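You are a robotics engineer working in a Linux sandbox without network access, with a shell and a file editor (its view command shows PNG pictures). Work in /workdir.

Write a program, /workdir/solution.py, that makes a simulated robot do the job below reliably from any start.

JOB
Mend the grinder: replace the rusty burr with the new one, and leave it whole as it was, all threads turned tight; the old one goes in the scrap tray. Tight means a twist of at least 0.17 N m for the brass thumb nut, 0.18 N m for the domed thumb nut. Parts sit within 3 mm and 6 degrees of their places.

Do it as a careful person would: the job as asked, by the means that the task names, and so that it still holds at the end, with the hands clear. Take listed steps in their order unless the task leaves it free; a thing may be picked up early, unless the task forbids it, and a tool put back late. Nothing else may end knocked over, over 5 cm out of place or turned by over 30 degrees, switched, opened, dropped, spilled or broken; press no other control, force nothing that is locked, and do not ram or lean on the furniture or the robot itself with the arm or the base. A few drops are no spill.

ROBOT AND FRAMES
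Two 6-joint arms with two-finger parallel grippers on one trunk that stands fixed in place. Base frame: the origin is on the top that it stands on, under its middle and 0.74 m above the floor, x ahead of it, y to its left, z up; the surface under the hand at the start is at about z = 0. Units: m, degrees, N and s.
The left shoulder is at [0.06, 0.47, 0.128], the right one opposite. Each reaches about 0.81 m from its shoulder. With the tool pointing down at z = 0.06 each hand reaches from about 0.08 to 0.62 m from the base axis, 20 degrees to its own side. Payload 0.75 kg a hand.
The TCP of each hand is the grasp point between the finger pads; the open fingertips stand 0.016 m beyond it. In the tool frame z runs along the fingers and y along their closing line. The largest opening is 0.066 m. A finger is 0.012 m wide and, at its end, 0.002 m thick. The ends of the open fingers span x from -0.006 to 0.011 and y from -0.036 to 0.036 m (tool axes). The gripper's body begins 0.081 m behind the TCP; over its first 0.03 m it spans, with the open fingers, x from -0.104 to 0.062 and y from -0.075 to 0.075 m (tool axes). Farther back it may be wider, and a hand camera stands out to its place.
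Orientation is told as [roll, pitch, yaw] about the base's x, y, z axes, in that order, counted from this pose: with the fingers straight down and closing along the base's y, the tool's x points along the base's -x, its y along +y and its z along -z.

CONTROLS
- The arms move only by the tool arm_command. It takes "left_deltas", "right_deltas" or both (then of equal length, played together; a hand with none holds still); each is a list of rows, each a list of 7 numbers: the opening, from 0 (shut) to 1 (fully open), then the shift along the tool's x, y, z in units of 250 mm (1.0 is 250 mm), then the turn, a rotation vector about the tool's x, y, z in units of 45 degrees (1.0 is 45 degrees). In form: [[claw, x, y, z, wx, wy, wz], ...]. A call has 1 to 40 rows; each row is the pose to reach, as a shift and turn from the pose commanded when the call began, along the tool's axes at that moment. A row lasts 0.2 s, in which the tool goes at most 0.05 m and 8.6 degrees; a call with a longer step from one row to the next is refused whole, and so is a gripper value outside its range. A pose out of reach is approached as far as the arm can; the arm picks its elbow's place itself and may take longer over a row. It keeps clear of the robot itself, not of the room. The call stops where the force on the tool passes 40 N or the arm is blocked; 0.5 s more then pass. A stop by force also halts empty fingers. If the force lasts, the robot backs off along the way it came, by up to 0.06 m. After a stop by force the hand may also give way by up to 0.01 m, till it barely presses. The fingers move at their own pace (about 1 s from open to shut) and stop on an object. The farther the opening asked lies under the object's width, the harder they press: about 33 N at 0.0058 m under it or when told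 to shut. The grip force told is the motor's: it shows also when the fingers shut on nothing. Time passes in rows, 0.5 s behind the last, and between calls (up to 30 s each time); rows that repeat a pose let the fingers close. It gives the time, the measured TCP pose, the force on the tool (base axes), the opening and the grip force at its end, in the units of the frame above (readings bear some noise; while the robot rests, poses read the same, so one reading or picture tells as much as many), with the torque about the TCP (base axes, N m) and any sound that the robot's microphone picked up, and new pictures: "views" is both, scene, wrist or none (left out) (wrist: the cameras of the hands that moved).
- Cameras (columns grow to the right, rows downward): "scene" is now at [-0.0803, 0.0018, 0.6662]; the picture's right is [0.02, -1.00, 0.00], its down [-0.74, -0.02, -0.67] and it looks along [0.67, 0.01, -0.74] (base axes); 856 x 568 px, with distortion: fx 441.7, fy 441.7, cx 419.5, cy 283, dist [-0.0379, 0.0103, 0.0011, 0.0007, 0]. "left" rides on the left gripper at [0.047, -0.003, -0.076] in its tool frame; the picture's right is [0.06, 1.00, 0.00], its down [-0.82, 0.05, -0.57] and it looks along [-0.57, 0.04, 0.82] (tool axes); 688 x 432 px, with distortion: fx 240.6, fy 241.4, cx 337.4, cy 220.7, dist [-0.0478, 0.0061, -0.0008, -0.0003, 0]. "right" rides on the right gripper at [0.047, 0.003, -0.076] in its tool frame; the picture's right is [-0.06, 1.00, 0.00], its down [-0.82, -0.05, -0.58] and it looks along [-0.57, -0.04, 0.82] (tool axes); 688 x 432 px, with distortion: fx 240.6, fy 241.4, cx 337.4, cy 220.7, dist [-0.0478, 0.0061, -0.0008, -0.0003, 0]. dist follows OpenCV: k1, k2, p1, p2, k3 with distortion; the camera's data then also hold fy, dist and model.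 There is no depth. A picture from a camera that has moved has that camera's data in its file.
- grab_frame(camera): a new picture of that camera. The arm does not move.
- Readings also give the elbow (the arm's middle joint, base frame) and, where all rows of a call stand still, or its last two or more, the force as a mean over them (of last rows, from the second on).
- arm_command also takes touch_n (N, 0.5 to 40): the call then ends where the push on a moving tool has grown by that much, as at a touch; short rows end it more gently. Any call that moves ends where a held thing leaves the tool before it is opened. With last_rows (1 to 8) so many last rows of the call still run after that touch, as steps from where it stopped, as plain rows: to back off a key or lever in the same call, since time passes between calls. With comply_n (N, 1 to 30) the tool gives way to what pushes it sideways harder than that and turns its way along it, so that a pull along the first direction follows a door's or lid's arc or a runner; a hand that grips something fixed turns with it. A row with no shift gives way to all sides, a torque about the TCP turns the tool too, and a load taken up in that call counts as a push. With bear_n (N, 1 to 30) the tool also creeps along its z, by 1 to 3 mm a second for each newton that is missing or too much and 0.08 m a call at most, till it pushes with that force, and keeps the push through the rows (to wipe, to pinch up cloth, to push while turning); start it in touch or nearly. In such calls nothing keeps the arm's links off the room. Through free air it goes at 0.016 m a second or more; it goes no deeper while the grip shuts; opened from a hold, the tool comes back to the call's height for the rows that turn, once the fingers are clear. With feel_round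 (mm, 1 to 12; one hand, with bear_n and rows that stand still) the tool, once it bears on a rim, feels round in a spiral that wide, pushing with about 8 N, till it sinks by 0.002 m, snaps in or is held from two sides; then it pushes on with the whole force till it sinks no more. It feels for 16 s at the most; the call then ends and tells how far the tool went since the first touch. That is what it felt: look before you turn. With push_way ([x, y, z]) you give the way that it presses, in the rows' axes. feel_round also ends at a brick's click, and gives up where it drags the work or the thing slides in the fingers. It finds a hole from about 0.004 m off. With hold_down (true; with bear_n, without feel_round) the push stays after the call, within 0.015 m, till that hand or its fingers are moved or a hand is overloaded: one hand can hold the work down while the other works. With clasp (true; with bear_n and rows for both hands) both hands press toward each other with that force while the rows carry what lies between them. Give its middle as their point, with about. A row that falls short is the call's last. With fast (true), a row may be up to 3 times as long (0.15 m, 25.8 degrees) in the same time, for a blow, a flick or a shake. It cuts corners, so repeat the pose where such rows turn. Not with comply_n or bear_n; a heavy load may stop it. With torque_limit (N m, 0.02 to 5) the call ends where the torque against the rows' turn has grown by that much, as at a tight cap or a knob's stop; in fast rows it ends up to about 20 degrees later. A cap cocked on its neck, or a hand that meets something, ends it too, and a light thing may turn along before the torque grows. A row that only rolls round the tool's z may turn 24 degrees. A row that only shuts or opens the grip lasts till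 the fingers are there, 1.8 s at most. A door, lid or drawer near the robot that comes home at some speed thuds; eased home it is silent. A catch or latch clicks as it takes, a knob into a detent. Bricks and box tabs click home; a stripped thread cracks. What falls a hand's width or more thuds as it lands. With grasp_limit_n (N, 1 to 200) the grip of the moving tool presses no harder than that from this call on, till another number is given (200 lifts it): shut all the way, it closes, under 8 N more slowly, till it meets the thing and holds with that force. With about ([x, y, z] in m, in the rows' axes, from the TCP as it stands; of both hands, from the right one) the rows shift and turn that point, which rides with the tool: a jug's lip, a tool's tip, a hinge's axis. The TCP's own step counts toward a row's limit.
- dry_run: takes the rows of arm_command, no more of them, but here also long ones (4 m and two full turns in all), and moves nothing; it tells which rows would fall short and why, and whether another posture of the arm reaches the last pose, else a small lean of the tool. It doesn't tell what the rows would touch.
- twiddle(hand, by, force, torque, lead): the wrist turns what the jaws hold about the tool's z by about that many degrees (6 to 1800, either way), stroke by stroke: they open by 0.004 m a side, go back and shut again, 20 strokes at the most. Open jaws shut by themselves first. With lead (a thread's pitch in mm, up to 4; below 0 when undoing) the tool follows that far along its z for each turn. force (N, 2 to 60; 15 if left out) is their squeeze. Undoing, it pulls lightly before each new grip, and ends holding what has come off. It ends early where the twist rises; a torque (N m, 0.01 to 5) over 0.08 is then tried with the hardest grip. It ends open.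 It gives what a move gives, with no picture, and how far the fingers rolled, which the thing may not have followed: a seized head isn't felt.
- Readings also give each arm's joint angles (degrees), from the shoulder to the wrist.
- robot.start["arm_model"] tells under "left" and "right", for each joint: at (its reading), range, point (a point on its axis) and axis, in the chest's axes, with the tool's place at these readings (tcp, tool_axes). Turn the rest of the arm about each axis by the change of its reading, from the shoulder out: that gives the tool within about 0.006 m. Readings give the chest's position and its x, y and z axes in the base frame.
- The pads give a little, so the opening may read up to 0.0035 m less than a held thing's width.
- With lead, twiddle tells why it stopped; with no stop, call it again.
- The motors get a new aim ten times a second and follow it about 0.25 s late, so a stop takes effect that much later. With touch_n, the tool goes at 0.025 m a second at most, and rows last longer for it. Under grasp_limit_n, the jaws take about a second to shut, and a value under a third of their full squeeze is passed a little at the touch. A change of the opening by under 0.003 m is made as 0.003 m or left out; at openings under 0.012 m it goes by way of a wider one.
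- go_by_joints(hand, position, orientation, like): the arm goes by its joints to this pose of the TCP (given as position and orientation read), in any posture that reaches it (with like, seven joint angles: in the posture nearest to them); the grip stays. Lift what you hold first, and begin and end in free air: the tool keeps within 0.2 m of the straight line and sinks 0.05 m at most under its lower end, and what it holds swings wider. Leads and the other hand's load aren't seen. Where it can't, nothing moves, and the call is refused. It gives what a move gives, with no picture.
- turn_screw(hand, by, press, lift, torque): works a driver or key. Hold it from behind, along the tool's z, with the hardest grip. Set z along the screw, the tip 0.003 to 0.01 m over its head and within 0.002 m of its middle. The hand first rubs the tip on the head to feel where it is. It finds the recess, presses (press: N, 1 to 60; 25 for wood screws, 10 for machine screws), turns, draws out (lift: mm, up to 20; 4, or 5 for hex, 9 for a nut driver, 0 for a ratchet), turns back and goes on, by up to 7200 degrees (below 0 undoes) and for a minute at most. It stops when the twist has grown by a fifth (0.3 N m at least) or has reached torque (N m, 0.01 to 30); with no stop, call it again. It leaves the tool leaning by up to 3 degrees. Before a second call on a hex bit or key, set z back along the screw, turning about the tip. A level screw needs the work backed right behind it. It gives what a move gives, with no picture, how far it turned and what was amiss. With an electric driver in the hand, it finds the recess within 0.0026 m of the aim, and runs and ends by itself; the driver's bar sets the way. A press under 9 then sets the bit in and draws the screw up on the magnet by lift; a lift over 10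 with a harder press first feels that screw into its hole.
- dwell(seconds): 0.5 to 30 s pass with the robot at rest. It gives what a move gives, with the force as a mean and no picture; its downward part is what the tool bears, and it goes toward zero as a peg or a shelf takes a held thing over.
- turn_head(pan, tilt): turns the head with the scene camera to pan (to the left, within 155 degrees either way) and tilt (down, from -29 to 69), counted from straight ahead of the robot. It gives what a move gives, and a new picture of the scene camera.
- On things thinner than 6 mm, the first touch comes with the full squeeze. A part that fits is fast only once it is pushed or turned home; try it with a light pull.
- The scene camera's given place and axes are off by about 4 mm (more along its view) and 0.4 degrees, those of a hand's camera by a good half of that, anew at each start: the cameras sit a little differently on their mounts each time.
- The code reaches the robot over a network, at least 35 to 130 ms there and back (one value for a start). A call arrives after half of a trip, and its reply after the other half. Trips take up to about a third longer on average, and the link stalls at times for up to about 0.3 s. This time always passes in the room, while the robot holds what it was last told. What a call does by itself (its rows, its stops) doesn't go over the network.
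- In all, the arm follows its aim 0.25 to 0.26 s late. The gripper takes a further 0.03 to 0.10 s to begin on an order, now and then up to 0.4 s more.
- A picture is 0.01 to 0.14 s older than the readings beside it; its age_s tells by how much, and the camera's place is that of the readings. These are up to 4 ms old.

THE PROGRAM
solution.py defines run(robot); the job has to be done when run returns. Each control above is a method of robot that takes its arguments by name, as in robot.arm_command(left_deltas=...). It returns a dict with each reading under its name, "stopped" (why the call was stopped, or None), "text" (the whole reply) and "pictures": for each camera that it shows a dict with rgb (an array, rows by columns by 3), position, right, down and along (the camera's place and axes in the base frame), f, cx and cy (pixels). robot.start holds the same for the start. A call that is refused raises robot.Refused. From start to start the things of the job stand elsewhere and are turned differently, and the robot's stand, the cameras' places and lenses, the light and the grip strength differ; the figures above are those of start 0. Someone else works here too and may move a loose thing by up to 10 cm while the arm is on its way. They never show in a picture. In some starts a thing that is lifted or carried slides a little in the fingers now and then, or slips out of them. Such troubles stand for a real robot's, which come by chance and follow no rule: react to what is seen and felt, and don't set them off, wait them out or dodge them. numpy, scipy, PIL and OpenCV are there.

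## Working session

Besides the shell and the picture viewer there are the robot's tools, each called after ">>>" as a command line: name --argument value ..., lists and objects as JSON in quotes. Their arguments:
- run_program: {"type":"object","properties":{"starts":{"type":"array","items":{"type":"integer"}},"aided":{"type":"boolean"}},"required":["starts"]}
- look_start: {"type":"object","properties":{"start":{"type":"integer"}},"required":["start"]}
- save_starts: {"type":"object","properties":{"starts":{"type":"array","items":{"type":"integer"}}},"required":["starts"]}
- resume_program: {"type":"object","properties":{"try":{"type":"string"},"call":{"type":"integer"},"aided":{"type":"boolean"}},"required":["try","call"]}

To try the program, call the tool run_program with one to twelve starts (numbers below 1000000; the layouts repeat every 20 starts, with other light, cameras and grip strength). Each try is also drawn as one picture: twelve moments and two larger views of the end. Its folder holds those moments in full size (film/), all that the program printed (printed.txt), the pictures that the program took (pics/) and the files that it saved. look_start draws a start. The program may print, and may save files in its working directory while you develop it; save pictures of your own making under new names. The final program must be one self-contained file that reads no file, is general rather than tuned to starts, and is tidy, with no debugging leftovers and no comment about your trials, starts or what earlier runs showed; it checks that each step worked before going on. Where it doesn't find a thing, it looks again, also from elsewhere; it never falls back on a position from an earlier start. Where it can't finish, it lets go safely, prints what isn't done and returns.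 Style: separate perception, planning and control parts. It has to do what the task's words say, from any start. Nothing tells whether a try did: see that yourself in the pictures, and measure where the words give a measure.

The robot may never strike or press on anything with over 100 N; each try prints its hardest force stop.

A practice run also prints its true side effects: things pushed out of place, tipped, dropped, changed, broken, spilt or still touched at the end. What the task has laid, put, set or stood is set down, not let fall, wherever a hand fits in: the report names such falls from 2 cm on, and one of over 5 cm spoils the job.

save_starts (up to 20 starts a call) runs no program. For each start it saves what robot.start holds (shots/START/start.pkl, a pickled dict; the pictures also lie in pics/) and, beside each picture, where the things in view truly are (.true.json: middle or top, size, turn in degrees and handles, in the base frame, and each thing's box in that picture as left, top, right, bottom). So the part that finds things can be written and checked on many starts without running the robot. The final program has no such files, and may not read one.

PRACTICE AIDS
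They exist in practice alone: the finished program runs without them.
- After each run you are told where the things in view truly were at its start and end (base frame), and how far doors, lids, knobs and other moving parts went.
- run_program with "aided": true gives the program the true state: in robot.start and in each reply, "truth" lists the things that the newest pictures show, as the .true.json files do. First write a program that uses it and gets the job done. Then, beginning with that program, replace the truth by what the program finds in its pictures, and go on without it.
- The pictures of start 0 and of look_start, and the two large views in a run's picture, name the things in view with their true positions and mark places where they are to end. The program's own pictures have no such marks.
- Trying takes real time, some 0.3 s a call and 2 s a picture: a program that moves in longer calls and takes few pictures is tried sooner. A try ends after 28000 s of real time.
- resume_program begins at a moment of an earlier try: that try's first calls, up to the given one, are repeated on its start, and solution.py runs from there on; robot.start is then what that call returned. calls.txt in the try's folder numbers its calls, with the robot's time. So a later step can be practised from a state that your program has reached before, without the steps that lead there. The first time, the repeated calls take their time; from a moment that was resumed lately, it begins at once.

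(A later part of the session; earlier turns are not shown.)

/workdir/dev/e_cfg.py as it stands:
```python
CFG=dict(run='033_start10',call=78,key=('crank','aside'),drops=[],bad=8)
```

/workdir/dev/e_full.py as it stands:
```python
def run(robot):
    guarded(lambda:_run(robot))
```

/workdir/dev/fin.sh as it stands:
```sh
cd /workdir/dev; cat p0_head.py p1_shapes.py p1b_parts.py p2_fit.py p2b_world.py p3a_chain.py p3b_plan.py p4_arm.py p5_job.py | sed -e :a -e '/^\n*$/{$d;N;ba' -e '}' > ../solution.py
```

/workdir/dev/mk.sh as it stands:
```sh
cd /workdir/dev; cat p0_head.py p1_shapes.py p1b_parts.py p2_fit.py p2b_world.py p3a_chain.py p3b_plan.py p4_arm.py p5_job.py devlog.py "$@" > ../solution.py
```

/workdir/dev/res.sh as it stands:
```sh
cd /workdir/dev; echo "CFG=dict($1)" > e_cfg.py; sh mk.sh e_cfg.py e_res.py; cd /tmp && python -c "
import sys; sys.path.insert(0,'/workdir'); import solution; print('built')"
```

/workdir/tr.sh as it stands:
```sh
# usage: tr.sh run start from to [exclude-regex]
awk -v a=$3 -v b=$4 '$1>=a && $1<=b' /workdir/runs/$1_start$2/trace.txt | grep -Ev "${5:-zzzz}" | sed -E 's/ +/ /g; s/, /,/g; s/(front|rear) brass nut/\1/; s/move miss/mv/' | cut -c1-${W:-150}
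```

```bash
cd /workdir/dev; W=140 sh ../tr.sh 037 10 78 240 "fix|mv |travel|load|move|feel|guesses" | head -40; sh res.sh "run='033_start14',call=374,key=('new burr','seat'),drops=[],bad=8"
```

```text
78 FIND domed nut ([278,131,164],1,166) t 167.3
85 recognise domed nut None TRUE d=[-235,-153,-25] tilt 30 yaw -45.0 at [0.235,0.153,0.025]
90 recognise domed nut None TRUE d=[-235,-153,-25] tilt 30 yaw -45.0 at [0.235,0.153,0.025]
95 recognise domed nut ([238,147,26],85,117) TRUE d=[-2,3,2] tilt 30 yaw -45.0
95 BRING domed nut aside t 224.3
95 TAKE domed nut left lean 25 t 224.3
99 sight domed nut True 0.68/57#131 [237.7,145.0,22.8] tl 88 TRUE d=[-2,1,-2] tilt 30 yaw -45.0
102 sight domed nut True 0.52/47#0 [237.6,143.3,21.5] tl 90 TRUE d=[-1,-1,-3] tilt 30 yaw -45.0
105 sight domed nut True 0.60/53#0 [238.6,138.8,20.8] tl 93 TRUE d=[0,-5,-5] tilt 30 yaw -45.0
129 lowered -2.4 p [246.4,226.7,31.0] F [-0.8,2.9,10.5] Tz -0.07 w 26.9/33
132 FIND domed nut ([243,223,10],0,-120) t 273.5
139 recognise domed nut ([256,240,34],180,138) TRUE d=[1,-2,2] tilt 180 yaw -149.0
139 BRING domed nut aside t 291.1
139 TAKE domed nut left lean 48 t 291.1
142 sight domed nut True 0.87/83#11 [256.9,241.9,34.5] tl 177 TRUE d=[2,0,3] tilt 180 yaw -149.0
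145 sight domed nut True 0.66/66#1 [256.4,241.4,34.0] tl 177 TRUE d=[2,0,2] tilt 180 yaw -149.0
148 sight domed nut True 0.63/63#1 [256.6,241.2,33.9] tl 176 TRUE d=[2,0,2] tilt 180 yaw -149.0
168 lowered -1.3 p [251.2,320.5,32.4] F [-1.7,2.7,11.0] Tz -0.02 w 26.9/33
171 FIND domed nut ([250,320,11],0,-121) t 334.7
178 recognise domed nut ([250,325,27],82,1) TRUE d=[3,1,3] tilt 87 yaw -92.0
178 BRING domed nut aside t 349.0
178 TAKE domed nut left lean 38 t 349.0
182 sight domed nut True 0.84/76#64 [249.5,322.9,26.7] tl 83 TRUE d=[3,-1,3] tilt 87 yaw -92.0
184 sight domed nut True 0.90/81#0 [249.5,322.6,27.1] tl 86 TRUE d=[3,-1,3] tilt 87 yaw -92.0
187 sight domed nut True 0.87/77#0 [249.2,322.4,26.9] tl 86 TRUE d=[2,-1,3] tilt 87 yaw -92.0
210 lowered -0.9 p [422.4,205.5,29.8] F [-4.1,4.1,13.2] Tz -0.13 w 25.9/33
214 sight domed nut True 0.84/74#0 [422.2,199.6,10.9] tl 0 TRUE d=[0,-4,-1] tilt 0 yaw -44.0
214 BRING crank aside t 399.4
214 TAKE crank left lean 0 t 399.4
218 sight crank True 0.64/79#0 [-0.2,0.0,1.0] [9.0,-0.0,2.0] TRUE d=[-4,-3,0] tilt 10 yaw -87.0
221 sight crank True 0.76/91#0 [-0.2,-0.0,0.8] [8.0,-0.0,2.0] TRUE d=[-4,-3,0] tilt 10 yaw -87.0
223 sight crank True 0.75/89#0 [-0.2,-0.2,1.1] [8.0,-0.0,1.0] TRUE d=[-4,-3,1] tilt 10 yaw -87.0
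230 pull True p [291.5,51.9,176.0] F [-3.5,5.7,-7.7] Tz -0.03 w 17.6/33
233 PRINT done 0 0
233 PRINT cpu 84
built
```

>>> resume_program --try "033_start14" --call 374 --aided true

```text
start 14: the program ran to its end; ended at 754 s after 56 calls; force stops 0; side effects: cm burr is still touched; picture: runs/038_start14/film.png
truly, at the start (base frame, m): grounds drawer middle [0.271, 0.06, 0.045], turned -90.0 degrees; burr middle [0.212, 0.237, 0.03], turned 142.0 degrees; iron hopper middle [0.295, 0.06, 0.124], turned -90.0 degrees; crank middle [0.295, 0.017, 0.169], turned -90.0 degrees; brass thumb nut middle [0.238, 0.117, 0.109], turned -90.0 degrees; brass thumb nut middle [0.352, 0.003, 0.109], turned -90.0 degrees; domed thumb nut middle [0.295, 0.06, 0.173], turned -90.0 degrees; rusty burr middle [0.295, 0.06, 0.115], turned -90.0 degrees; scrap top [0.28, -0.365, 0.004], turned -90.0 degrees; coffee grinder middle [0.295, 0.06, 0.092], turned -90.0 degrees; grinder parts board middle [0.355, 0.06, 0.006], turned -90.0 degrees; scrap tray middle [0.28, -0.365, 0.011], turned -90.0 degrees
truly, at the end (base frame, m): grounds drawer middle [0.272, 0.06, 0.045], turned -90.0 degrees; burr middle [0.212, 0.238, 0.052], turned 142.0 degrees; iron hopper middle [0.361, 0.256, 0.039], turned -90.0 degrees; crank middle [0.439, 0.091, 0.03], turned -90.0 degrees; brass thumb nut middle [0.281, 0.376, 0.02], turned -83.0 degrees; brass thumb nut middle [0.361, 0.376, 0.02], turned -92.0 degrees; domed thumb nut middle [0.241, 0.317, 0.022], turned -33.0 degrees; rusty burr middle [0.273, -0.363, 0.022], turned 29.0 degrees; scrap top [0.28, -0.365, 0.004], turned -90.0 degrees; coffee grinder middle [0.295, 0.061, 0.092], turned -90.0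 degrees; grinder parts board middle [0.355, 0.06, 0.006], turned -90.0 degrees; scrap tray middle [0.28, -0.365, 0.011], turned -90.0 degrees
430 done 0 0
430 cpu 14
```

```bash
cd /workdir/dev; sh fin.sh; python unused.py; awk 'length>120' ../solution.py; wc ../solution.py; grep -nE "open\(|pickle|truth|print\(" ../solution.py; mkdir -p old39; cp p*.py old39/
```

```text
local outline {'eye'}
undefined set()
  2322  14030 117270 ../solution.py
2304:            print(f"Setback: {trouble}")
2315:        print("The grinder has its new burr and is whole again; the rusty burr is in the scrap tray.")
2318:        print(f"Not finished: {error}. Not in place: {undone}.")
```

>>> run_program --starts '[61,62,63,64,65,66,67,72,73,77]'

```text
start 61: the program ran to its end; ended at 1311 s after 819 calls; force stops 0; side effects: none; picture: runs/039_start61/film.png
truly, at the start (base frame, m): grounds drawer middle [0.271, 0.01, 0.045], turned -90.0 degrees; burr middle [0.348, -0.119, 0.03], turned -44.0 degrees; iron hopper middle [0.295, 0.01, 0.124], turned -90.0 degrees; crank middle [0.295, -0.033, 0.169], turned -90.0 degrees; brass thumb nut middle [0.238, 0.067, 0.109], turned -90.0 degrees; brass thumb nut middle [0.352, -0.047, 0.109], turned -90.0 degrees; domed thumb nut middle [0.295, 0.01, 0.173], turned -90.0 degrees; rusty burr middle [0.295, 0.01, 0.115], turned -90.0 degrees; scrap top [0.28, -0.415, 0.004], turned -90.0 degrees; coffee grinder middle [0.295, 0.01, 0.092], turned -90.0 degrees; grinder parts board middle [0.355, 0.01, 0.006], turned -90.0 degrees; scrap tray middle [0.28, -0.415, 0.011], turned -90.0 degrees; grinder leaflet middle [0.672, -0.104, 0.133], turned -90.0 degrees
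truly, at the end (base frame, m): grounds drawer middle [0.27, 0.01, 0.045], turned -91.0 degrees; burr middle [0.294, 0.011, 0.115], turned -46.0 degrees; iron hopper middle [0.294, 0.009, 0.124], turned -91.0 degrees; crank middle [0.293, -0.033, 0.169], turned -90.0 degrees; brass thumb nut middle [0.238, 0.068, 0.109], turned -79.0 degrees; brass thumb nut middle [0.35, -0.048, 0.109], turned 102.0 degrees; domed thumb nut middle [0.294, 0.01, 0.173], turned 9.0 degrees; rusty burr middle [0.28, -0.414, 0.022], turned -150.0 degrees; scrap top [0.28, -0.415, 0.004], turned -90.0 degrees; scrap tray middle [0.28, -0.415, 0.011], turned -90.0 degrees
The grinder has its new burr and is whole again; the rusty burr is in the scrap tray.

start 62: the program ran to its end; ended at 1354 s after 842 calls; force stops 0; side effects: none; picture: runs/039_start62/film.png
truly, at the start (base frame, m): grounds drawer middle [0.271, 0.06, 0.045], turned -90.0 degrees; burr middle [0.329, -0.094, 0.03], turned -141.0 degrees; iron hopper middle [0.295, 0.06, 0.124], turned -90.0 degrees; crank middle [0.295, 0.017, 0.169], turned -90.0 degrees; brass thumb nut middle [0.238, 0.117, 0.109], turned -90.0 degrees; brass thumb nut middle [0.352, 0.003, 0.109], turned -90.0 degrees; domed thumb nut middle [0.295, 0.06, 0.173], turned -90.0 degrees; rusty burr middle [0.295, 0.06, 0.115], turned -90.0 degrees; scrap top [0.28, -0.365, 0.004], turned -90.0 degrees; coffee grinder middle [0.295, 0.06, 0.092], turned -90.0 degrees; grinder parts board middle [0.355, 0.06, 0.006], turned -90.0 degrees; scrap tray middle [0.28, -0.365, 0.011], turned -90.0 degrees; grinder leaflet middle [0.652, 0.102, 0.133], turned -96.0 degrees
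truly, at the end (base frame, m): grounds drawer middle [0.267, 0.056, 0.045], turned -94.0 degrees; burr middle [0.291, 0.055, 0.115], turned -146.0 degrees; iron hopper middle [0.291, 0.054, 0.124], turned -95.0 degrees; crank middle [0.287, 0.012, 0.169], turned -93.0 degrees; brass thumb nut middle [0.238, 0.116, 0.109], turned -34.0 degrees; brass thumb nut middle [0.343, -0.007, 0.109], turned 155.0 degrees; domed thumb nut middle [0.29, 0.055, 0.173], turned 55.0 degrees; rusty burr middle [0.279, -0.365, 0.022], turned -136.0 degrees; scrap top [0.28, -0.365, 0.004], turned -90.0 degrees; scrap tray middle [0.28, -0.365, 0.011], turned -90.0 degrees
The grinder has its new burr and is whole again; the rusty burr is in the scrap tray.

start 63: the program ran to its end; ended at 1322 s after 820 calls; force stops 0; side effects: none; picture: runs/039_start63/film.png
truly, at the start (base frame, m): grounds drawer middle [0.271, 0.11, 0.045], turned -90.0 degrees; burr middle [0.219, 0.27, 0.03], turned 121.0 degrees; iron hopper middle [0.295, 0.11, 0.124], turned -90.0 degrees; crank middle [0.295, 0.067, 0.169], turned -90.0 degrees; brass thumb nut middle [0.238, 0.167, 0.109], turned -90.0 degrees; brass thumb nut middle [0.352, 0.053, 0.109], turned -90.0 degrees; domed thumb nut middle [0.295, 0.11, 0.173], turned -90.0 degrees; rusty burr middle [0.295, 0.11, 0.115], turned -90.0 degrees; scrap top [0.28, -0.315, 0.004], turned -90.0 degrees; coffee grinder middle [0.295, 0.11, 0.092], turned -90.0 degrees; grinder parts board middle [0.355, 0.11, 0.006], turned -90.0 degrees; scrap tray middle [0.28, -0.315, 0.011], turned -90.0 degrees
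truly, at the end (base frame, m): grounds drawer middle [0.273, 0.11, 0.045], turned -89.0 degrees; burr middle [0.297, 0.11, 0.115], turned 123.0 degrees; iron hopper middle [0.296, 0.11, 0.124], turned -89.0 degrees; crank middle [0.296, 0.068, 0.169], turned -89.0 degrees; brass thumb nut middle [0.238, 0.167, 0.109], turned -61.0 degrees; brass thumb nut middle [0.354, 0.054, 0.109], turned -40.0 degrees; domed thumb nut middle [0.296, 0.111, 0.173], turned 22.0 degrees; rusty burr middle [0.273, -0.315, 0.022], turned -135.0 degrees; scrap top [0.28, -0.315, 0.004], turned -90.0 degrees; scrap tray middle [0.28, -0.315, 0.011], turned -90.0 degrees; coffee grinder middle [0.296, 0.111, 0.092], turned -89.0 degrees
The grinder has its new burr and is whole again; the rusty burr is in the scrap tray.

start 64: the program ran to its end; ended at 1329 s after 864 calls; force stops 0; side effects: none; picture: runs/039_start64/film.png
truly, at the start (base frame, m): grounds drawer middle [0.271, 0.06, 0.045], turned -90.0 degrees; burr middle [0.352, 0.191, 0.03], turned -55.0 degrees; iron hopper middle [0.295, 0.06, 0.124], turned -90.0 degrees; crank middle [0.295, 0.017, 0.169], turned -90.0 degrees; brass thumb nut middle [0.238, 0.117, 0.109], turned -90.0 degrees; brass thumb nut middle [0.352, 0.003, 0.109], turned -90.0 degrees; domed thumb nut middle [0.295, 0.06, 0.173], turned -90.0 degrees; rusty burr middle [0.295, 0.06, 0.115], turned -90.0 degrees; scrap top [0.28, -0.365, 0.004], turned -90.0 degrees; coffee grinder middle [0.295, 0.06, 0.092], turned -90.0 degrees; grinder parts board middle [0.355, 0.06, 0.006], turned -90.0 degrees; scrap tray middle [0.28, -0.365, 0.011], turned -90.0 degrees; grinder leaflet middle [0.644, 0.061, 0.133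], turned -92.0 degrees
truly, at the end (base frame, m): grounds drawer middle [0.27, 0.058, 0.045], turned -92.0 degrees; burr middle [0.294, 0.058, 0.115], turned -47.0 degrees; iron hopper middle [0.293, 0.057, 0.124], turned -92.0 degrees; crank middle [0.292, 0.015, 0.169], turned -92.0 degrees; brass thumb nut middle [0.238, 0.116, 0.109], turned -44.0 degrees; brass thumb nut middle [0.349, -0.001, 0.109], turned -133.0 degrees; domed thumb nut middle [0.294, 0.058, 0.173], turned 57.0 degrees; rusty burr middle [0.286, -0.361, 0.022], turned -116.0 degrees; scrap top [0.28, -0.365, 0.004], turned -90.0 degrees; scrap tray middle [0.28, -0.365, 0.011], turned -90.0 degrees
The grinder has its new burr and is whole again; the rusty burr is in the scrap tray.

start 65: the program ran to its end; ended at 1427 s after 915 calls; force stops 0; side effects: none; picture: runs/039_start65/film.png
truly, at the start (base frame, m): grounds drawer middle [0.272, 0.06, 0.045], turned -90.0 degrees; burr middle [0.261, 0.228, 0.03], turned -107.0 degrees; iron hopper middle [0.295, 0.06, 0.124], turned -90.0 degrees; crank middle [0.295, 0.017, 0.169], turned -90.0 degrees; brass thumb nut middle [0.238, 0.117, 0.109], turned -90.0 degrees; brass thumb nut middle [0.352, 0.003, 0.109], turned -90.0 degrees; domed thumb nut middle [0.295, 0.06, 0.173], turned -90.0 degrees; rusty burr middle [0.295, 0.06, 0.115], turned -90.0 degrees; scrap top [0.28, -0.365, 0.004], turned -90.0 degrees; coffee grinder middle [0.295, 0.06, 0.092], turned -90.0 degrees; grinder parts board middle [0.355, 0.06, 0.006], turned -90.0 degrees; scrap tray middle [0.28, -0.365, 0.011], turned -90.0 degrees
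truly, at the end (base frame, m): grounds drawer middle [0.269, 0.056, 0.045], turned -93.0 degrees; burr middle [0.293, 0.054, 0.115], turned -110.0 degrees; iron hopper middle [0.292, 0.054, 0.124], turned -93.0 degrees; crank middle [0.29, 0.012, 0.169], turned -93.0 degrees; brass thumb nut middle [0.239, 0.115, 0.109], turned -65.0 degrees; brass thumb nut middle [0.346, -0.005, 0.109], turned 114.0 degrees; domed thumb nut middle [0.293, 0.055, 0.173], turned 19.0 degrees; rusty burr middle [0.295, -0.368, 0.022], turned -150.0 degrees; scrap top [0.28, -0.365, 0.004], turned -90.0 degrees; scrap tray middle [0.28, -0.365, 0.011], turned -90.0 degrees
Setback: the front brass nut slipped out of the hand
The grinder has its new burr and is whole again; the rusty burr is in the scrap tray.

start 66: the program ran to its end; ended at 1433 s after 914 calls; force stops 0; side effects: none; picture: runs/039_start66/film.png
truly, at the start (base frame, m): grounds drawer middle [0.272, -0.04, 0.045], turned -90.0 degrees; burr middle [0.3, 0.172, 0.03], turned -88.0 degrees; iron hopper middle [0.295, -0.04, 0.124], turned -90.0 degrees; crank middle [0.295, -0.083, 0.169], turned -90.0 degrees; brass thumb nut middle [0.238, 0.017, 0.109], turned -90.0 degrees; brass thumb nut middle [0.352, -0.097, 0.109], turned -90.0 degrees; domed thumb nut middle [0.295, -0.04, 0.173], turned -90.0 degrees; rusty burr middle [0.295, -0.04, 0.115], turned -90.0 degrees; scrap top [0.28, -0.465, 0.004], turned -90.0 degrees; scrap tray middle [0.28, -0.465, 0.011], turned -90.0 degrees; coffee grinder middle [0.295, -0.04, 0.092], turned -90.0 degrees; grinder parts board middle [0.355, -0.04, 0.006], turned -90.0 degrees
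truly, at the end (base frame, m): grounds drawer middle [0.271, -0.04, 0.045], turned -90.0 degrees; burr middle [0.295, -0.041, 0.115], turned -119.0 degrees; iron hopper middle [0.295, -0.04, 0.124], turned -91.0 degrees; crank middle [0.294, -0.084, 0.169], turned -90.0 degrees; brass thumb nut middle [0.238, 0.017, 0.109], turned -148.0 degrees; brass thumb nut middle [0.351, -0.098, 0.109], turned -105.0 degrees; domed thumb nut middle [0.295, -0.041, 0.173], turned 2.0 degrees; rusty burr middle [0.283, -0.466, 0.022], turned -177.0 degrees; scrap top [0.28, -0.465, 0.004], turned -90.0 degrees; scrap tray middle [0.28, -0.465, 0.011], turned -90.0 degrees
The grinder has its new burr and is whole again; the rusty burr is in the scrap tray.

start 67: the program ran to its end; ended at 1385 s after 877 calls; force stops 0; side effects: none; picture: runs/039_start67/film.png
truly, at the start (base frame, m): grounds drawer middle [0.271, 0.06, 0.045], turned -90.0 degrees; burr middle [0.297, 0.22, 0.03], turned 137.0 degrees; iron hopper middle [0.295, 0.06, 0.124], turned -90.0 degrees; crank middle [0.295, 0.017, 0.169], turned -90.0 degrees; brass thumb nut middle [0.238, 0.117, 0.109], turned -90.0 degrees; brass thumb nut middle [0.352, 0.003, 0.109], turned -90.0 degrees; domed thumb nut middle [0.295, 0.06, 0.173], turned -90.0 degrees; rusty burr middle [0.295, 0.06, 0.115], turned -90.0 degrees; scrap top [0.28, -0.365, 0.004], turned -90.0 degrees; coffee grinder middle [0.295, 0.06, 0.092], turned -90.0 degrees; grinder parts board middle [0.355, 0.06, 0.006], turned -90.0 degrees; scrap tray middle [0.28, -0.365, 0.011], turned -90.0 degrees
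truly, at the end (base frame, m): grounds drawer middle [0.267, 0.055, 0.045], turned -95.0 degrees; burr middle [0.291, 0.052, 0.115], turned 131.0 degrees; iron hopper middle [0.29, 0.052, 0.124], turned -96.0 degrees; crank middle [0.287, 0.01, 0.169], turned -95.0 degrees; brass thumb nut middle [0.239, 0.115, 0.109], turned -156.0 degrees; brass thumb nut middle [0.343, -0.009, 0.109], turned -72.0 degrees; domed thumb nut middle [0.291, 0.053, 0.173], turned 17.0 degrees; rusty burr middle [0.284, -0.364, 0.022], turned -162.0 degrees; scrap top [0.28, -0.365, 0.004], turned -90.0 degrees; scrap tray middle [0.28, -0.365, 0.011], turned -90.0 degrees
The grinder has its new burr and is whole again; the rusty burr is in the scrap tray.

start 72: the program ran to its end; ended at 1275 s after 836 calls; force stops 1, the hardest at 40 N; side effects: none; picture: runs/039_start72/film.png
truly, at the start (base frame, m): grounds drawer middle [0.271, 0.06, 0.045], turned -90.0 degrees; burr middle [0.324, 0.201, 0.03], turned 150.0 degrees; iron hopper middle [0.295, 0.06, 0.124], turned -90.0 degrees; crank middle [0.295, 0.017, 0.169], turned -90.0 degrees; brass thumb nut middle [0.238, 0.117, 0.109], turned -90.0 degrees; brass thumb nut middle [0.352, 0.003, 0.109], turned -90.0 degrees; domed thumb nut middle [0.295, 0.06, 0.173], turned -90.0 degrees; rusty burr middle [0.295, 0.06, 0.115], turned -90.0 degrees; scrap top [0.28, -0.365, 0.004], turned -90.0 degrees; coffee grinder middle [0.295, 0.06, 0.092], turned -90.0 degrees; grinder parts board middle [0.355, 0.06, 0.006], turned -90.0 degrees; scrap tray middle [0.28, -0.365, 0.011], turned -90.0 degrees; grinder leaflet middle [0.642, 0.069, 0.133], turned -87.0 degrees
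truly, at the end (base frame, m): grounds drawer middle [0.274, 0.061, 0.045], turned -88.0 degrees; burr middle [0.298, 0.061, 0.115], turned 151.0 degrees; iron hopper middle [0.298, 0.062, 0.124], turned -88.0 degrees; crank middle [0.299, 0.019, 0.169], turned -87.0 degrees; brass thumb nut middle [0.239, 0.117, 0.109], turned -126.0 degrees; brass thumb nut middle [0.356, 0.007, 0.109], turned -62.0 degrees; domed thumb nut middle [0.298, 0.062, 0.173], turned -166.0 degrees; rusty burr middle [0.277, -0.358, 0.022], turned -108.0 degrees; scrap top [0.28, -0.365, 0.004], turned -90.0 degrees; scrap tray middle [0.28, -0.365, 0.011], turned -90.0 degrees
The grinder has its new burr and is whole again; the rusty burr is in the scrap tray.

start 73: the program ran to its end; ended at 1486 s after 939 calls; force stops 0; side effects: none; picture: runs/039_start73/film.png
truly, at the start (base frame, m): grounds drawer middle [0.272, 0.01, 0.045], turned -90.0 degrees; burr middle [0.303, 0.198, 0.03], turned 136.0 degrees; iron hopper middle [0.295, 0.01, 0.124], turned -90.0 degrees; crank middle [0.295, -0.033, 0.169], turned -90.0 degrees; brass thumb nut middle [0.238, 0.067, 0.109], turned -90.0 degrees; brass thumb nut middle [0.352, -0.047, 0.109], turned -90.0 degrees; domed thumb nut middle [0.295, 0.01, 0.173], turned -90.0 degrees; rusty burr middle [0.295, 0.01, 0.115], turned -90.0 degrees; scrap top [0.28, -0.415, 0.004], turned -90.0 degrees; coffee grinder middle [0.295, 0.01, 0.092], turned -90.0 degrees; grinder parts board middle [0.355, 0.01, 0.006], turned -90.0 degrees; scrap tray middle [0.28, -0.415, 0.011], turned -90.0 degrees; grinder leaflet middle [0.652, -0.001, 0.133], turned -92.0 degrees
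truly, at the end (base frame, m): grounds drawer middle [0.27, 0.01, 0.045], turned -94.0 degrees; burr middle [0.292, 0.009, 0.115], turned 131.0 degrees; iron hopper middle [0.293, 0.009, 0.124], turned -93.0 degrees; crank middle [0.29, -0.035, 0.169], turned -93.0 degrees; brass thumb nut middle [0.24, 0.069, 0.109], turned -34.0 degrees; brass thumb nut middle [0.346, -0.052, 0.109], turned -68.0 degrees; domed thumb nut middle [0.293, 0.008, 0.173], turned 14.0 degrees; rusty burr middle [0.281, -0.41, 0.022], turned -146.0 degrees; scrap top [0.28, -0.415, 0.004], turned -90.0 degrees; scrap tray middle [0.28, -0.415, 0.011], turned -90.0 degrees
Setback: the front brass nut is not where it should be
Setback: the front brass nut slipped out of the hand
The grinder has its new burr and is whole again; the rusty burr is in the scrap tray.

start 77: the program ran to its end; ended at 1304 s after 837 calls; force stops 0; side effects: none; picture: runs/039_start77/film.png
truly, at the start (base frame, m): grounds drawer middle [0.222, -0.04, 0.045], turned -90.0 degrees; burr middle [0.273, 0.1, 0.03], turned 38.0 degrees; iron hopper middle [0.245, -0.04, 0.124], turned -90.0 degrees; crank middle [0.245, -0.083, 0.169], turned -90.0 degrees; brass thumb nut middle [0.188, 0.017, 0.109], turned -90.0 degrees; brass thumb nut middle [0.302, -0.097, 0.109], turned -90.0 degrees; domed thumb nut middle [0.245, -0.04, 0.173], turned -90.0 degrees; rusty burr middle [0.245, -0.04, 0.115], turned -90.0 degrees; scrap top [0.23, -0.465, 0.004], turned -90.0 degrees; scrap tray middle [0.23, -0.465, 0.011], turned -90.0 degrees; coffee grinder middle [0.245, -0.04, 0.092], turned -90.0 degrees
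truly, at the end (base frame, m): grounds drawer middle [0.221, -0.04, 0.045], turned -90.0 degrees; burr middle [0.245, -0.04, 0.115], turned 32.0 degrees; iron hopper middle [0.245, -0.039, 0.124], turned -90.0 degrees; crank middle [0.245, -0.083, 0.169], turned -89.0 degrees; brass thumb nut middle [0.188, 0.017, 0.109], turned -62.0 degrees; brass thumb nut middle [0.302, -0.097, 0.109], turned 146.0 degrees; domed thumb nut middle [0.245, -0.04, 0.173], turned 52.0 degrees; rusty burr middle [0.234, -0.468, 0.022], turned -164.0 degrees; scrap top [0.23, -0.465, 0.004], turned -90.0 degrees; scrap tray middle [0.23, -0.465, 0.011], turned -90.0 degrees
The grinder has its new burr and is whole again; the rusty burr is in the scrap tray.
```

View /workdir/runs/039_start67/film.png

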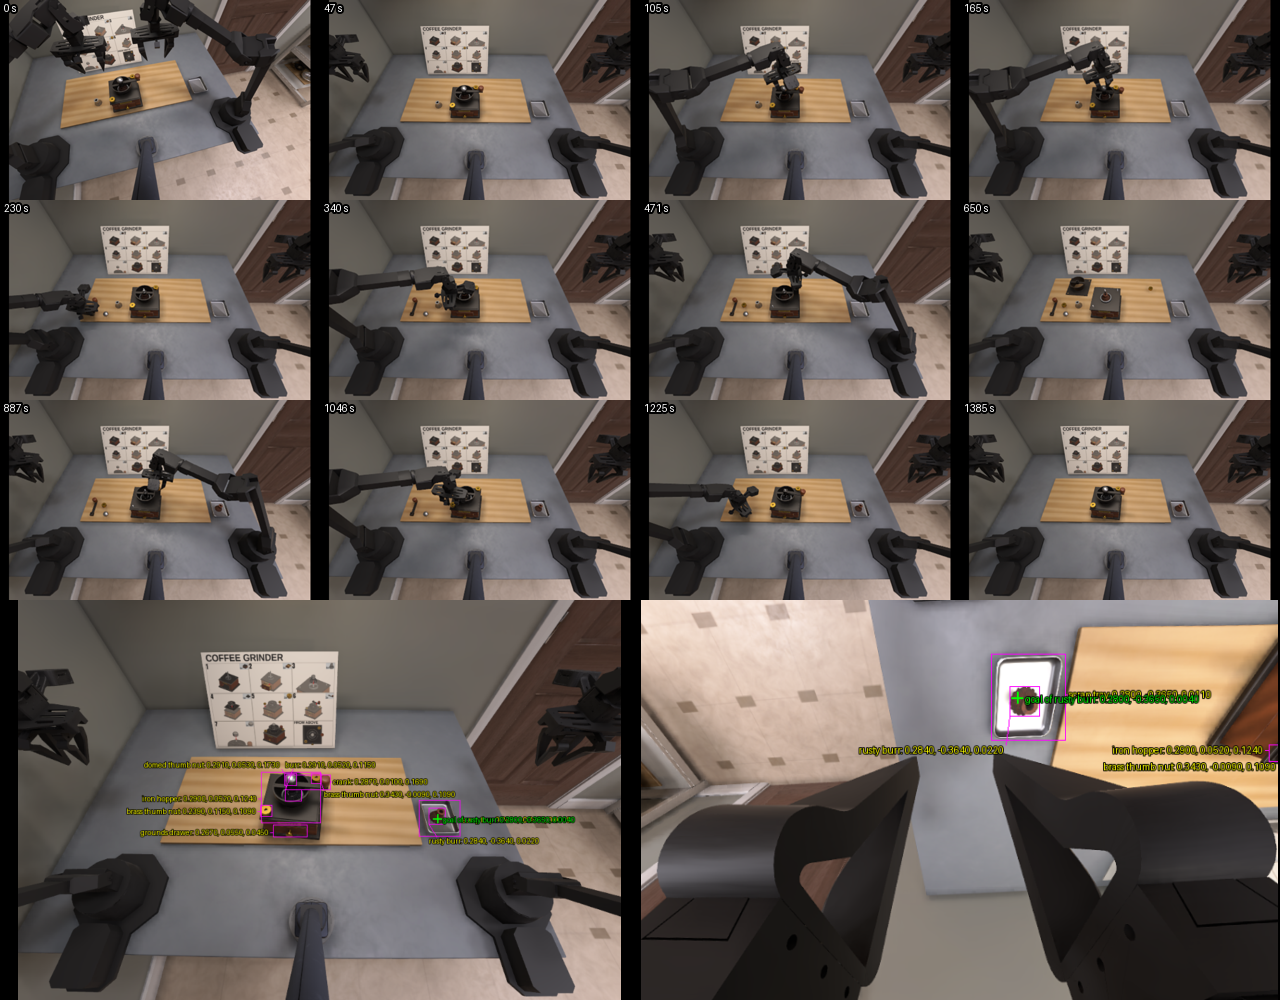

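```bash
cd /workdir/dev; ls ../runs/039_start72 ../runs/039_start72/film; head -c 900 ../runs/039_start72/calls.txt; echo; grep -n -i "stop" ../runs/039_start72/calls.txt | cut -c1-250 | head; cat t50.py; cat ends.py
```

```text
../runs/039_start72:
calls.txt
film
film.png
pics
printed.txt
solution.py

../runs/039_start72/film:
00_0s.png
01_45s.png
02_79s.png
03_147s.png
04_205s.png
05_294s.png
06_472s.png
07_635s.png
08_830s.png
09_978s.png
10_1143s.png
11_1275s.png
1 4.0 s arm_command
2 8.4 s arm_command
3 9.5 s turn_head
4 21.4 s arm_command
5 22.1 s arm_command
6 22.2 s grab_frame
7 22.3 s grab_frame
8 31.9 s arm_command
9 36.4 s arm_command
10 37.2 s arm_command
11 37.2 s grab_frame
12 37.4 s grab_frame
13 45.1 s arm_command
14 46.2 s turn_head
15 48.3 s turn_head
16 52.9 s arm_command
17 53.0 s grab_frame
18 57.8 s arm_command
19 57.8 s grab_frame
20 62.7 s arm_command
21 68.7 s arm_command
22 71.5 s arm_command
23 71.5 s grab_frame
24 73.1 s arm_command
25 73.9 s arm_command
26 74.7 s arm_command
27 74.7 s grab_frame
28 76.0 s arm_command
29 76.1 s grab_frame
30 77.0 s arm_command
31 77.7 s arm_command
32 78.5 s arm_command
33 79.2 s arm_command
34 80.0 s arm_command
35 82.4 s arm_command
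36 82.4 s grab_frame
37 83.4 s arm_command
38 84.2 s arm_command
39 94.1 s arm_command
40 94.1 s grab_frame
41 95.1 s arm_command
42 105.2 s arm_command
43 1
import sys,re
run=sys.argv[1]
for s in eval(sys.argv[2]):
    cur=None; out=[]; free=[]; tw=[]
    def flush():
        if cur and tw: out.append('%s free %s last %s'%(cur,free[-3:],tw[-7:]))
    for l in open('/workdir/runs/%s_start%d/trace.txt'%(run,s)):
        m=re.search(r'BRING (\w+).* (seat|aside|tray) t',l)
        if m: flush(); cur=m.group(1) if m.group(2)=='seat' else None; free=[]; tw=[]
        m=re.search(r'roll 3 ([\d.]+) .*Tz (\S+) w ([\d.]+)/(\d+)',l)
        if m and cur:
            if m.group(1)=='2.0': tw.append(float(m.group(2)))
            elif int(m.group(4))>5: free.append(float(m.group(2)))
    flush(); print(s); print('\n'.join('   '+o for o in out))
import cv2,sys,numpy as np
run=sys.argv[1]; ims=[]
for s in eval(sys.argv[2]):
    im=cv2.imread('/workdir/runs/%s_start%d/film.png'%(run,s))[400:600,960:1280][40:170,60:260]
    im=cv2.resize(im,None,fx=2,fy=2,interpolation=cv2.INTER_CUBIC); cv2.putText(im,str(s),(4,16),0,.6,(0,255,255),2); ims.append(im)
while len(ims)%3: ims.append(ims[0]*0)
cv2.imwrite('/workdir/pics/z.png',np.vstack([np.hstack(ims[i:i+3]) for i in range(0,len(ims),3)]))
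```

```bash
cd /workdir/dev; cp ../solution.py final39.py; sh mk.sh e_full.py; python ends.py 039 "[61,62,63,64,65,66,67,72,73,77]"
```

```text
(no output)
```

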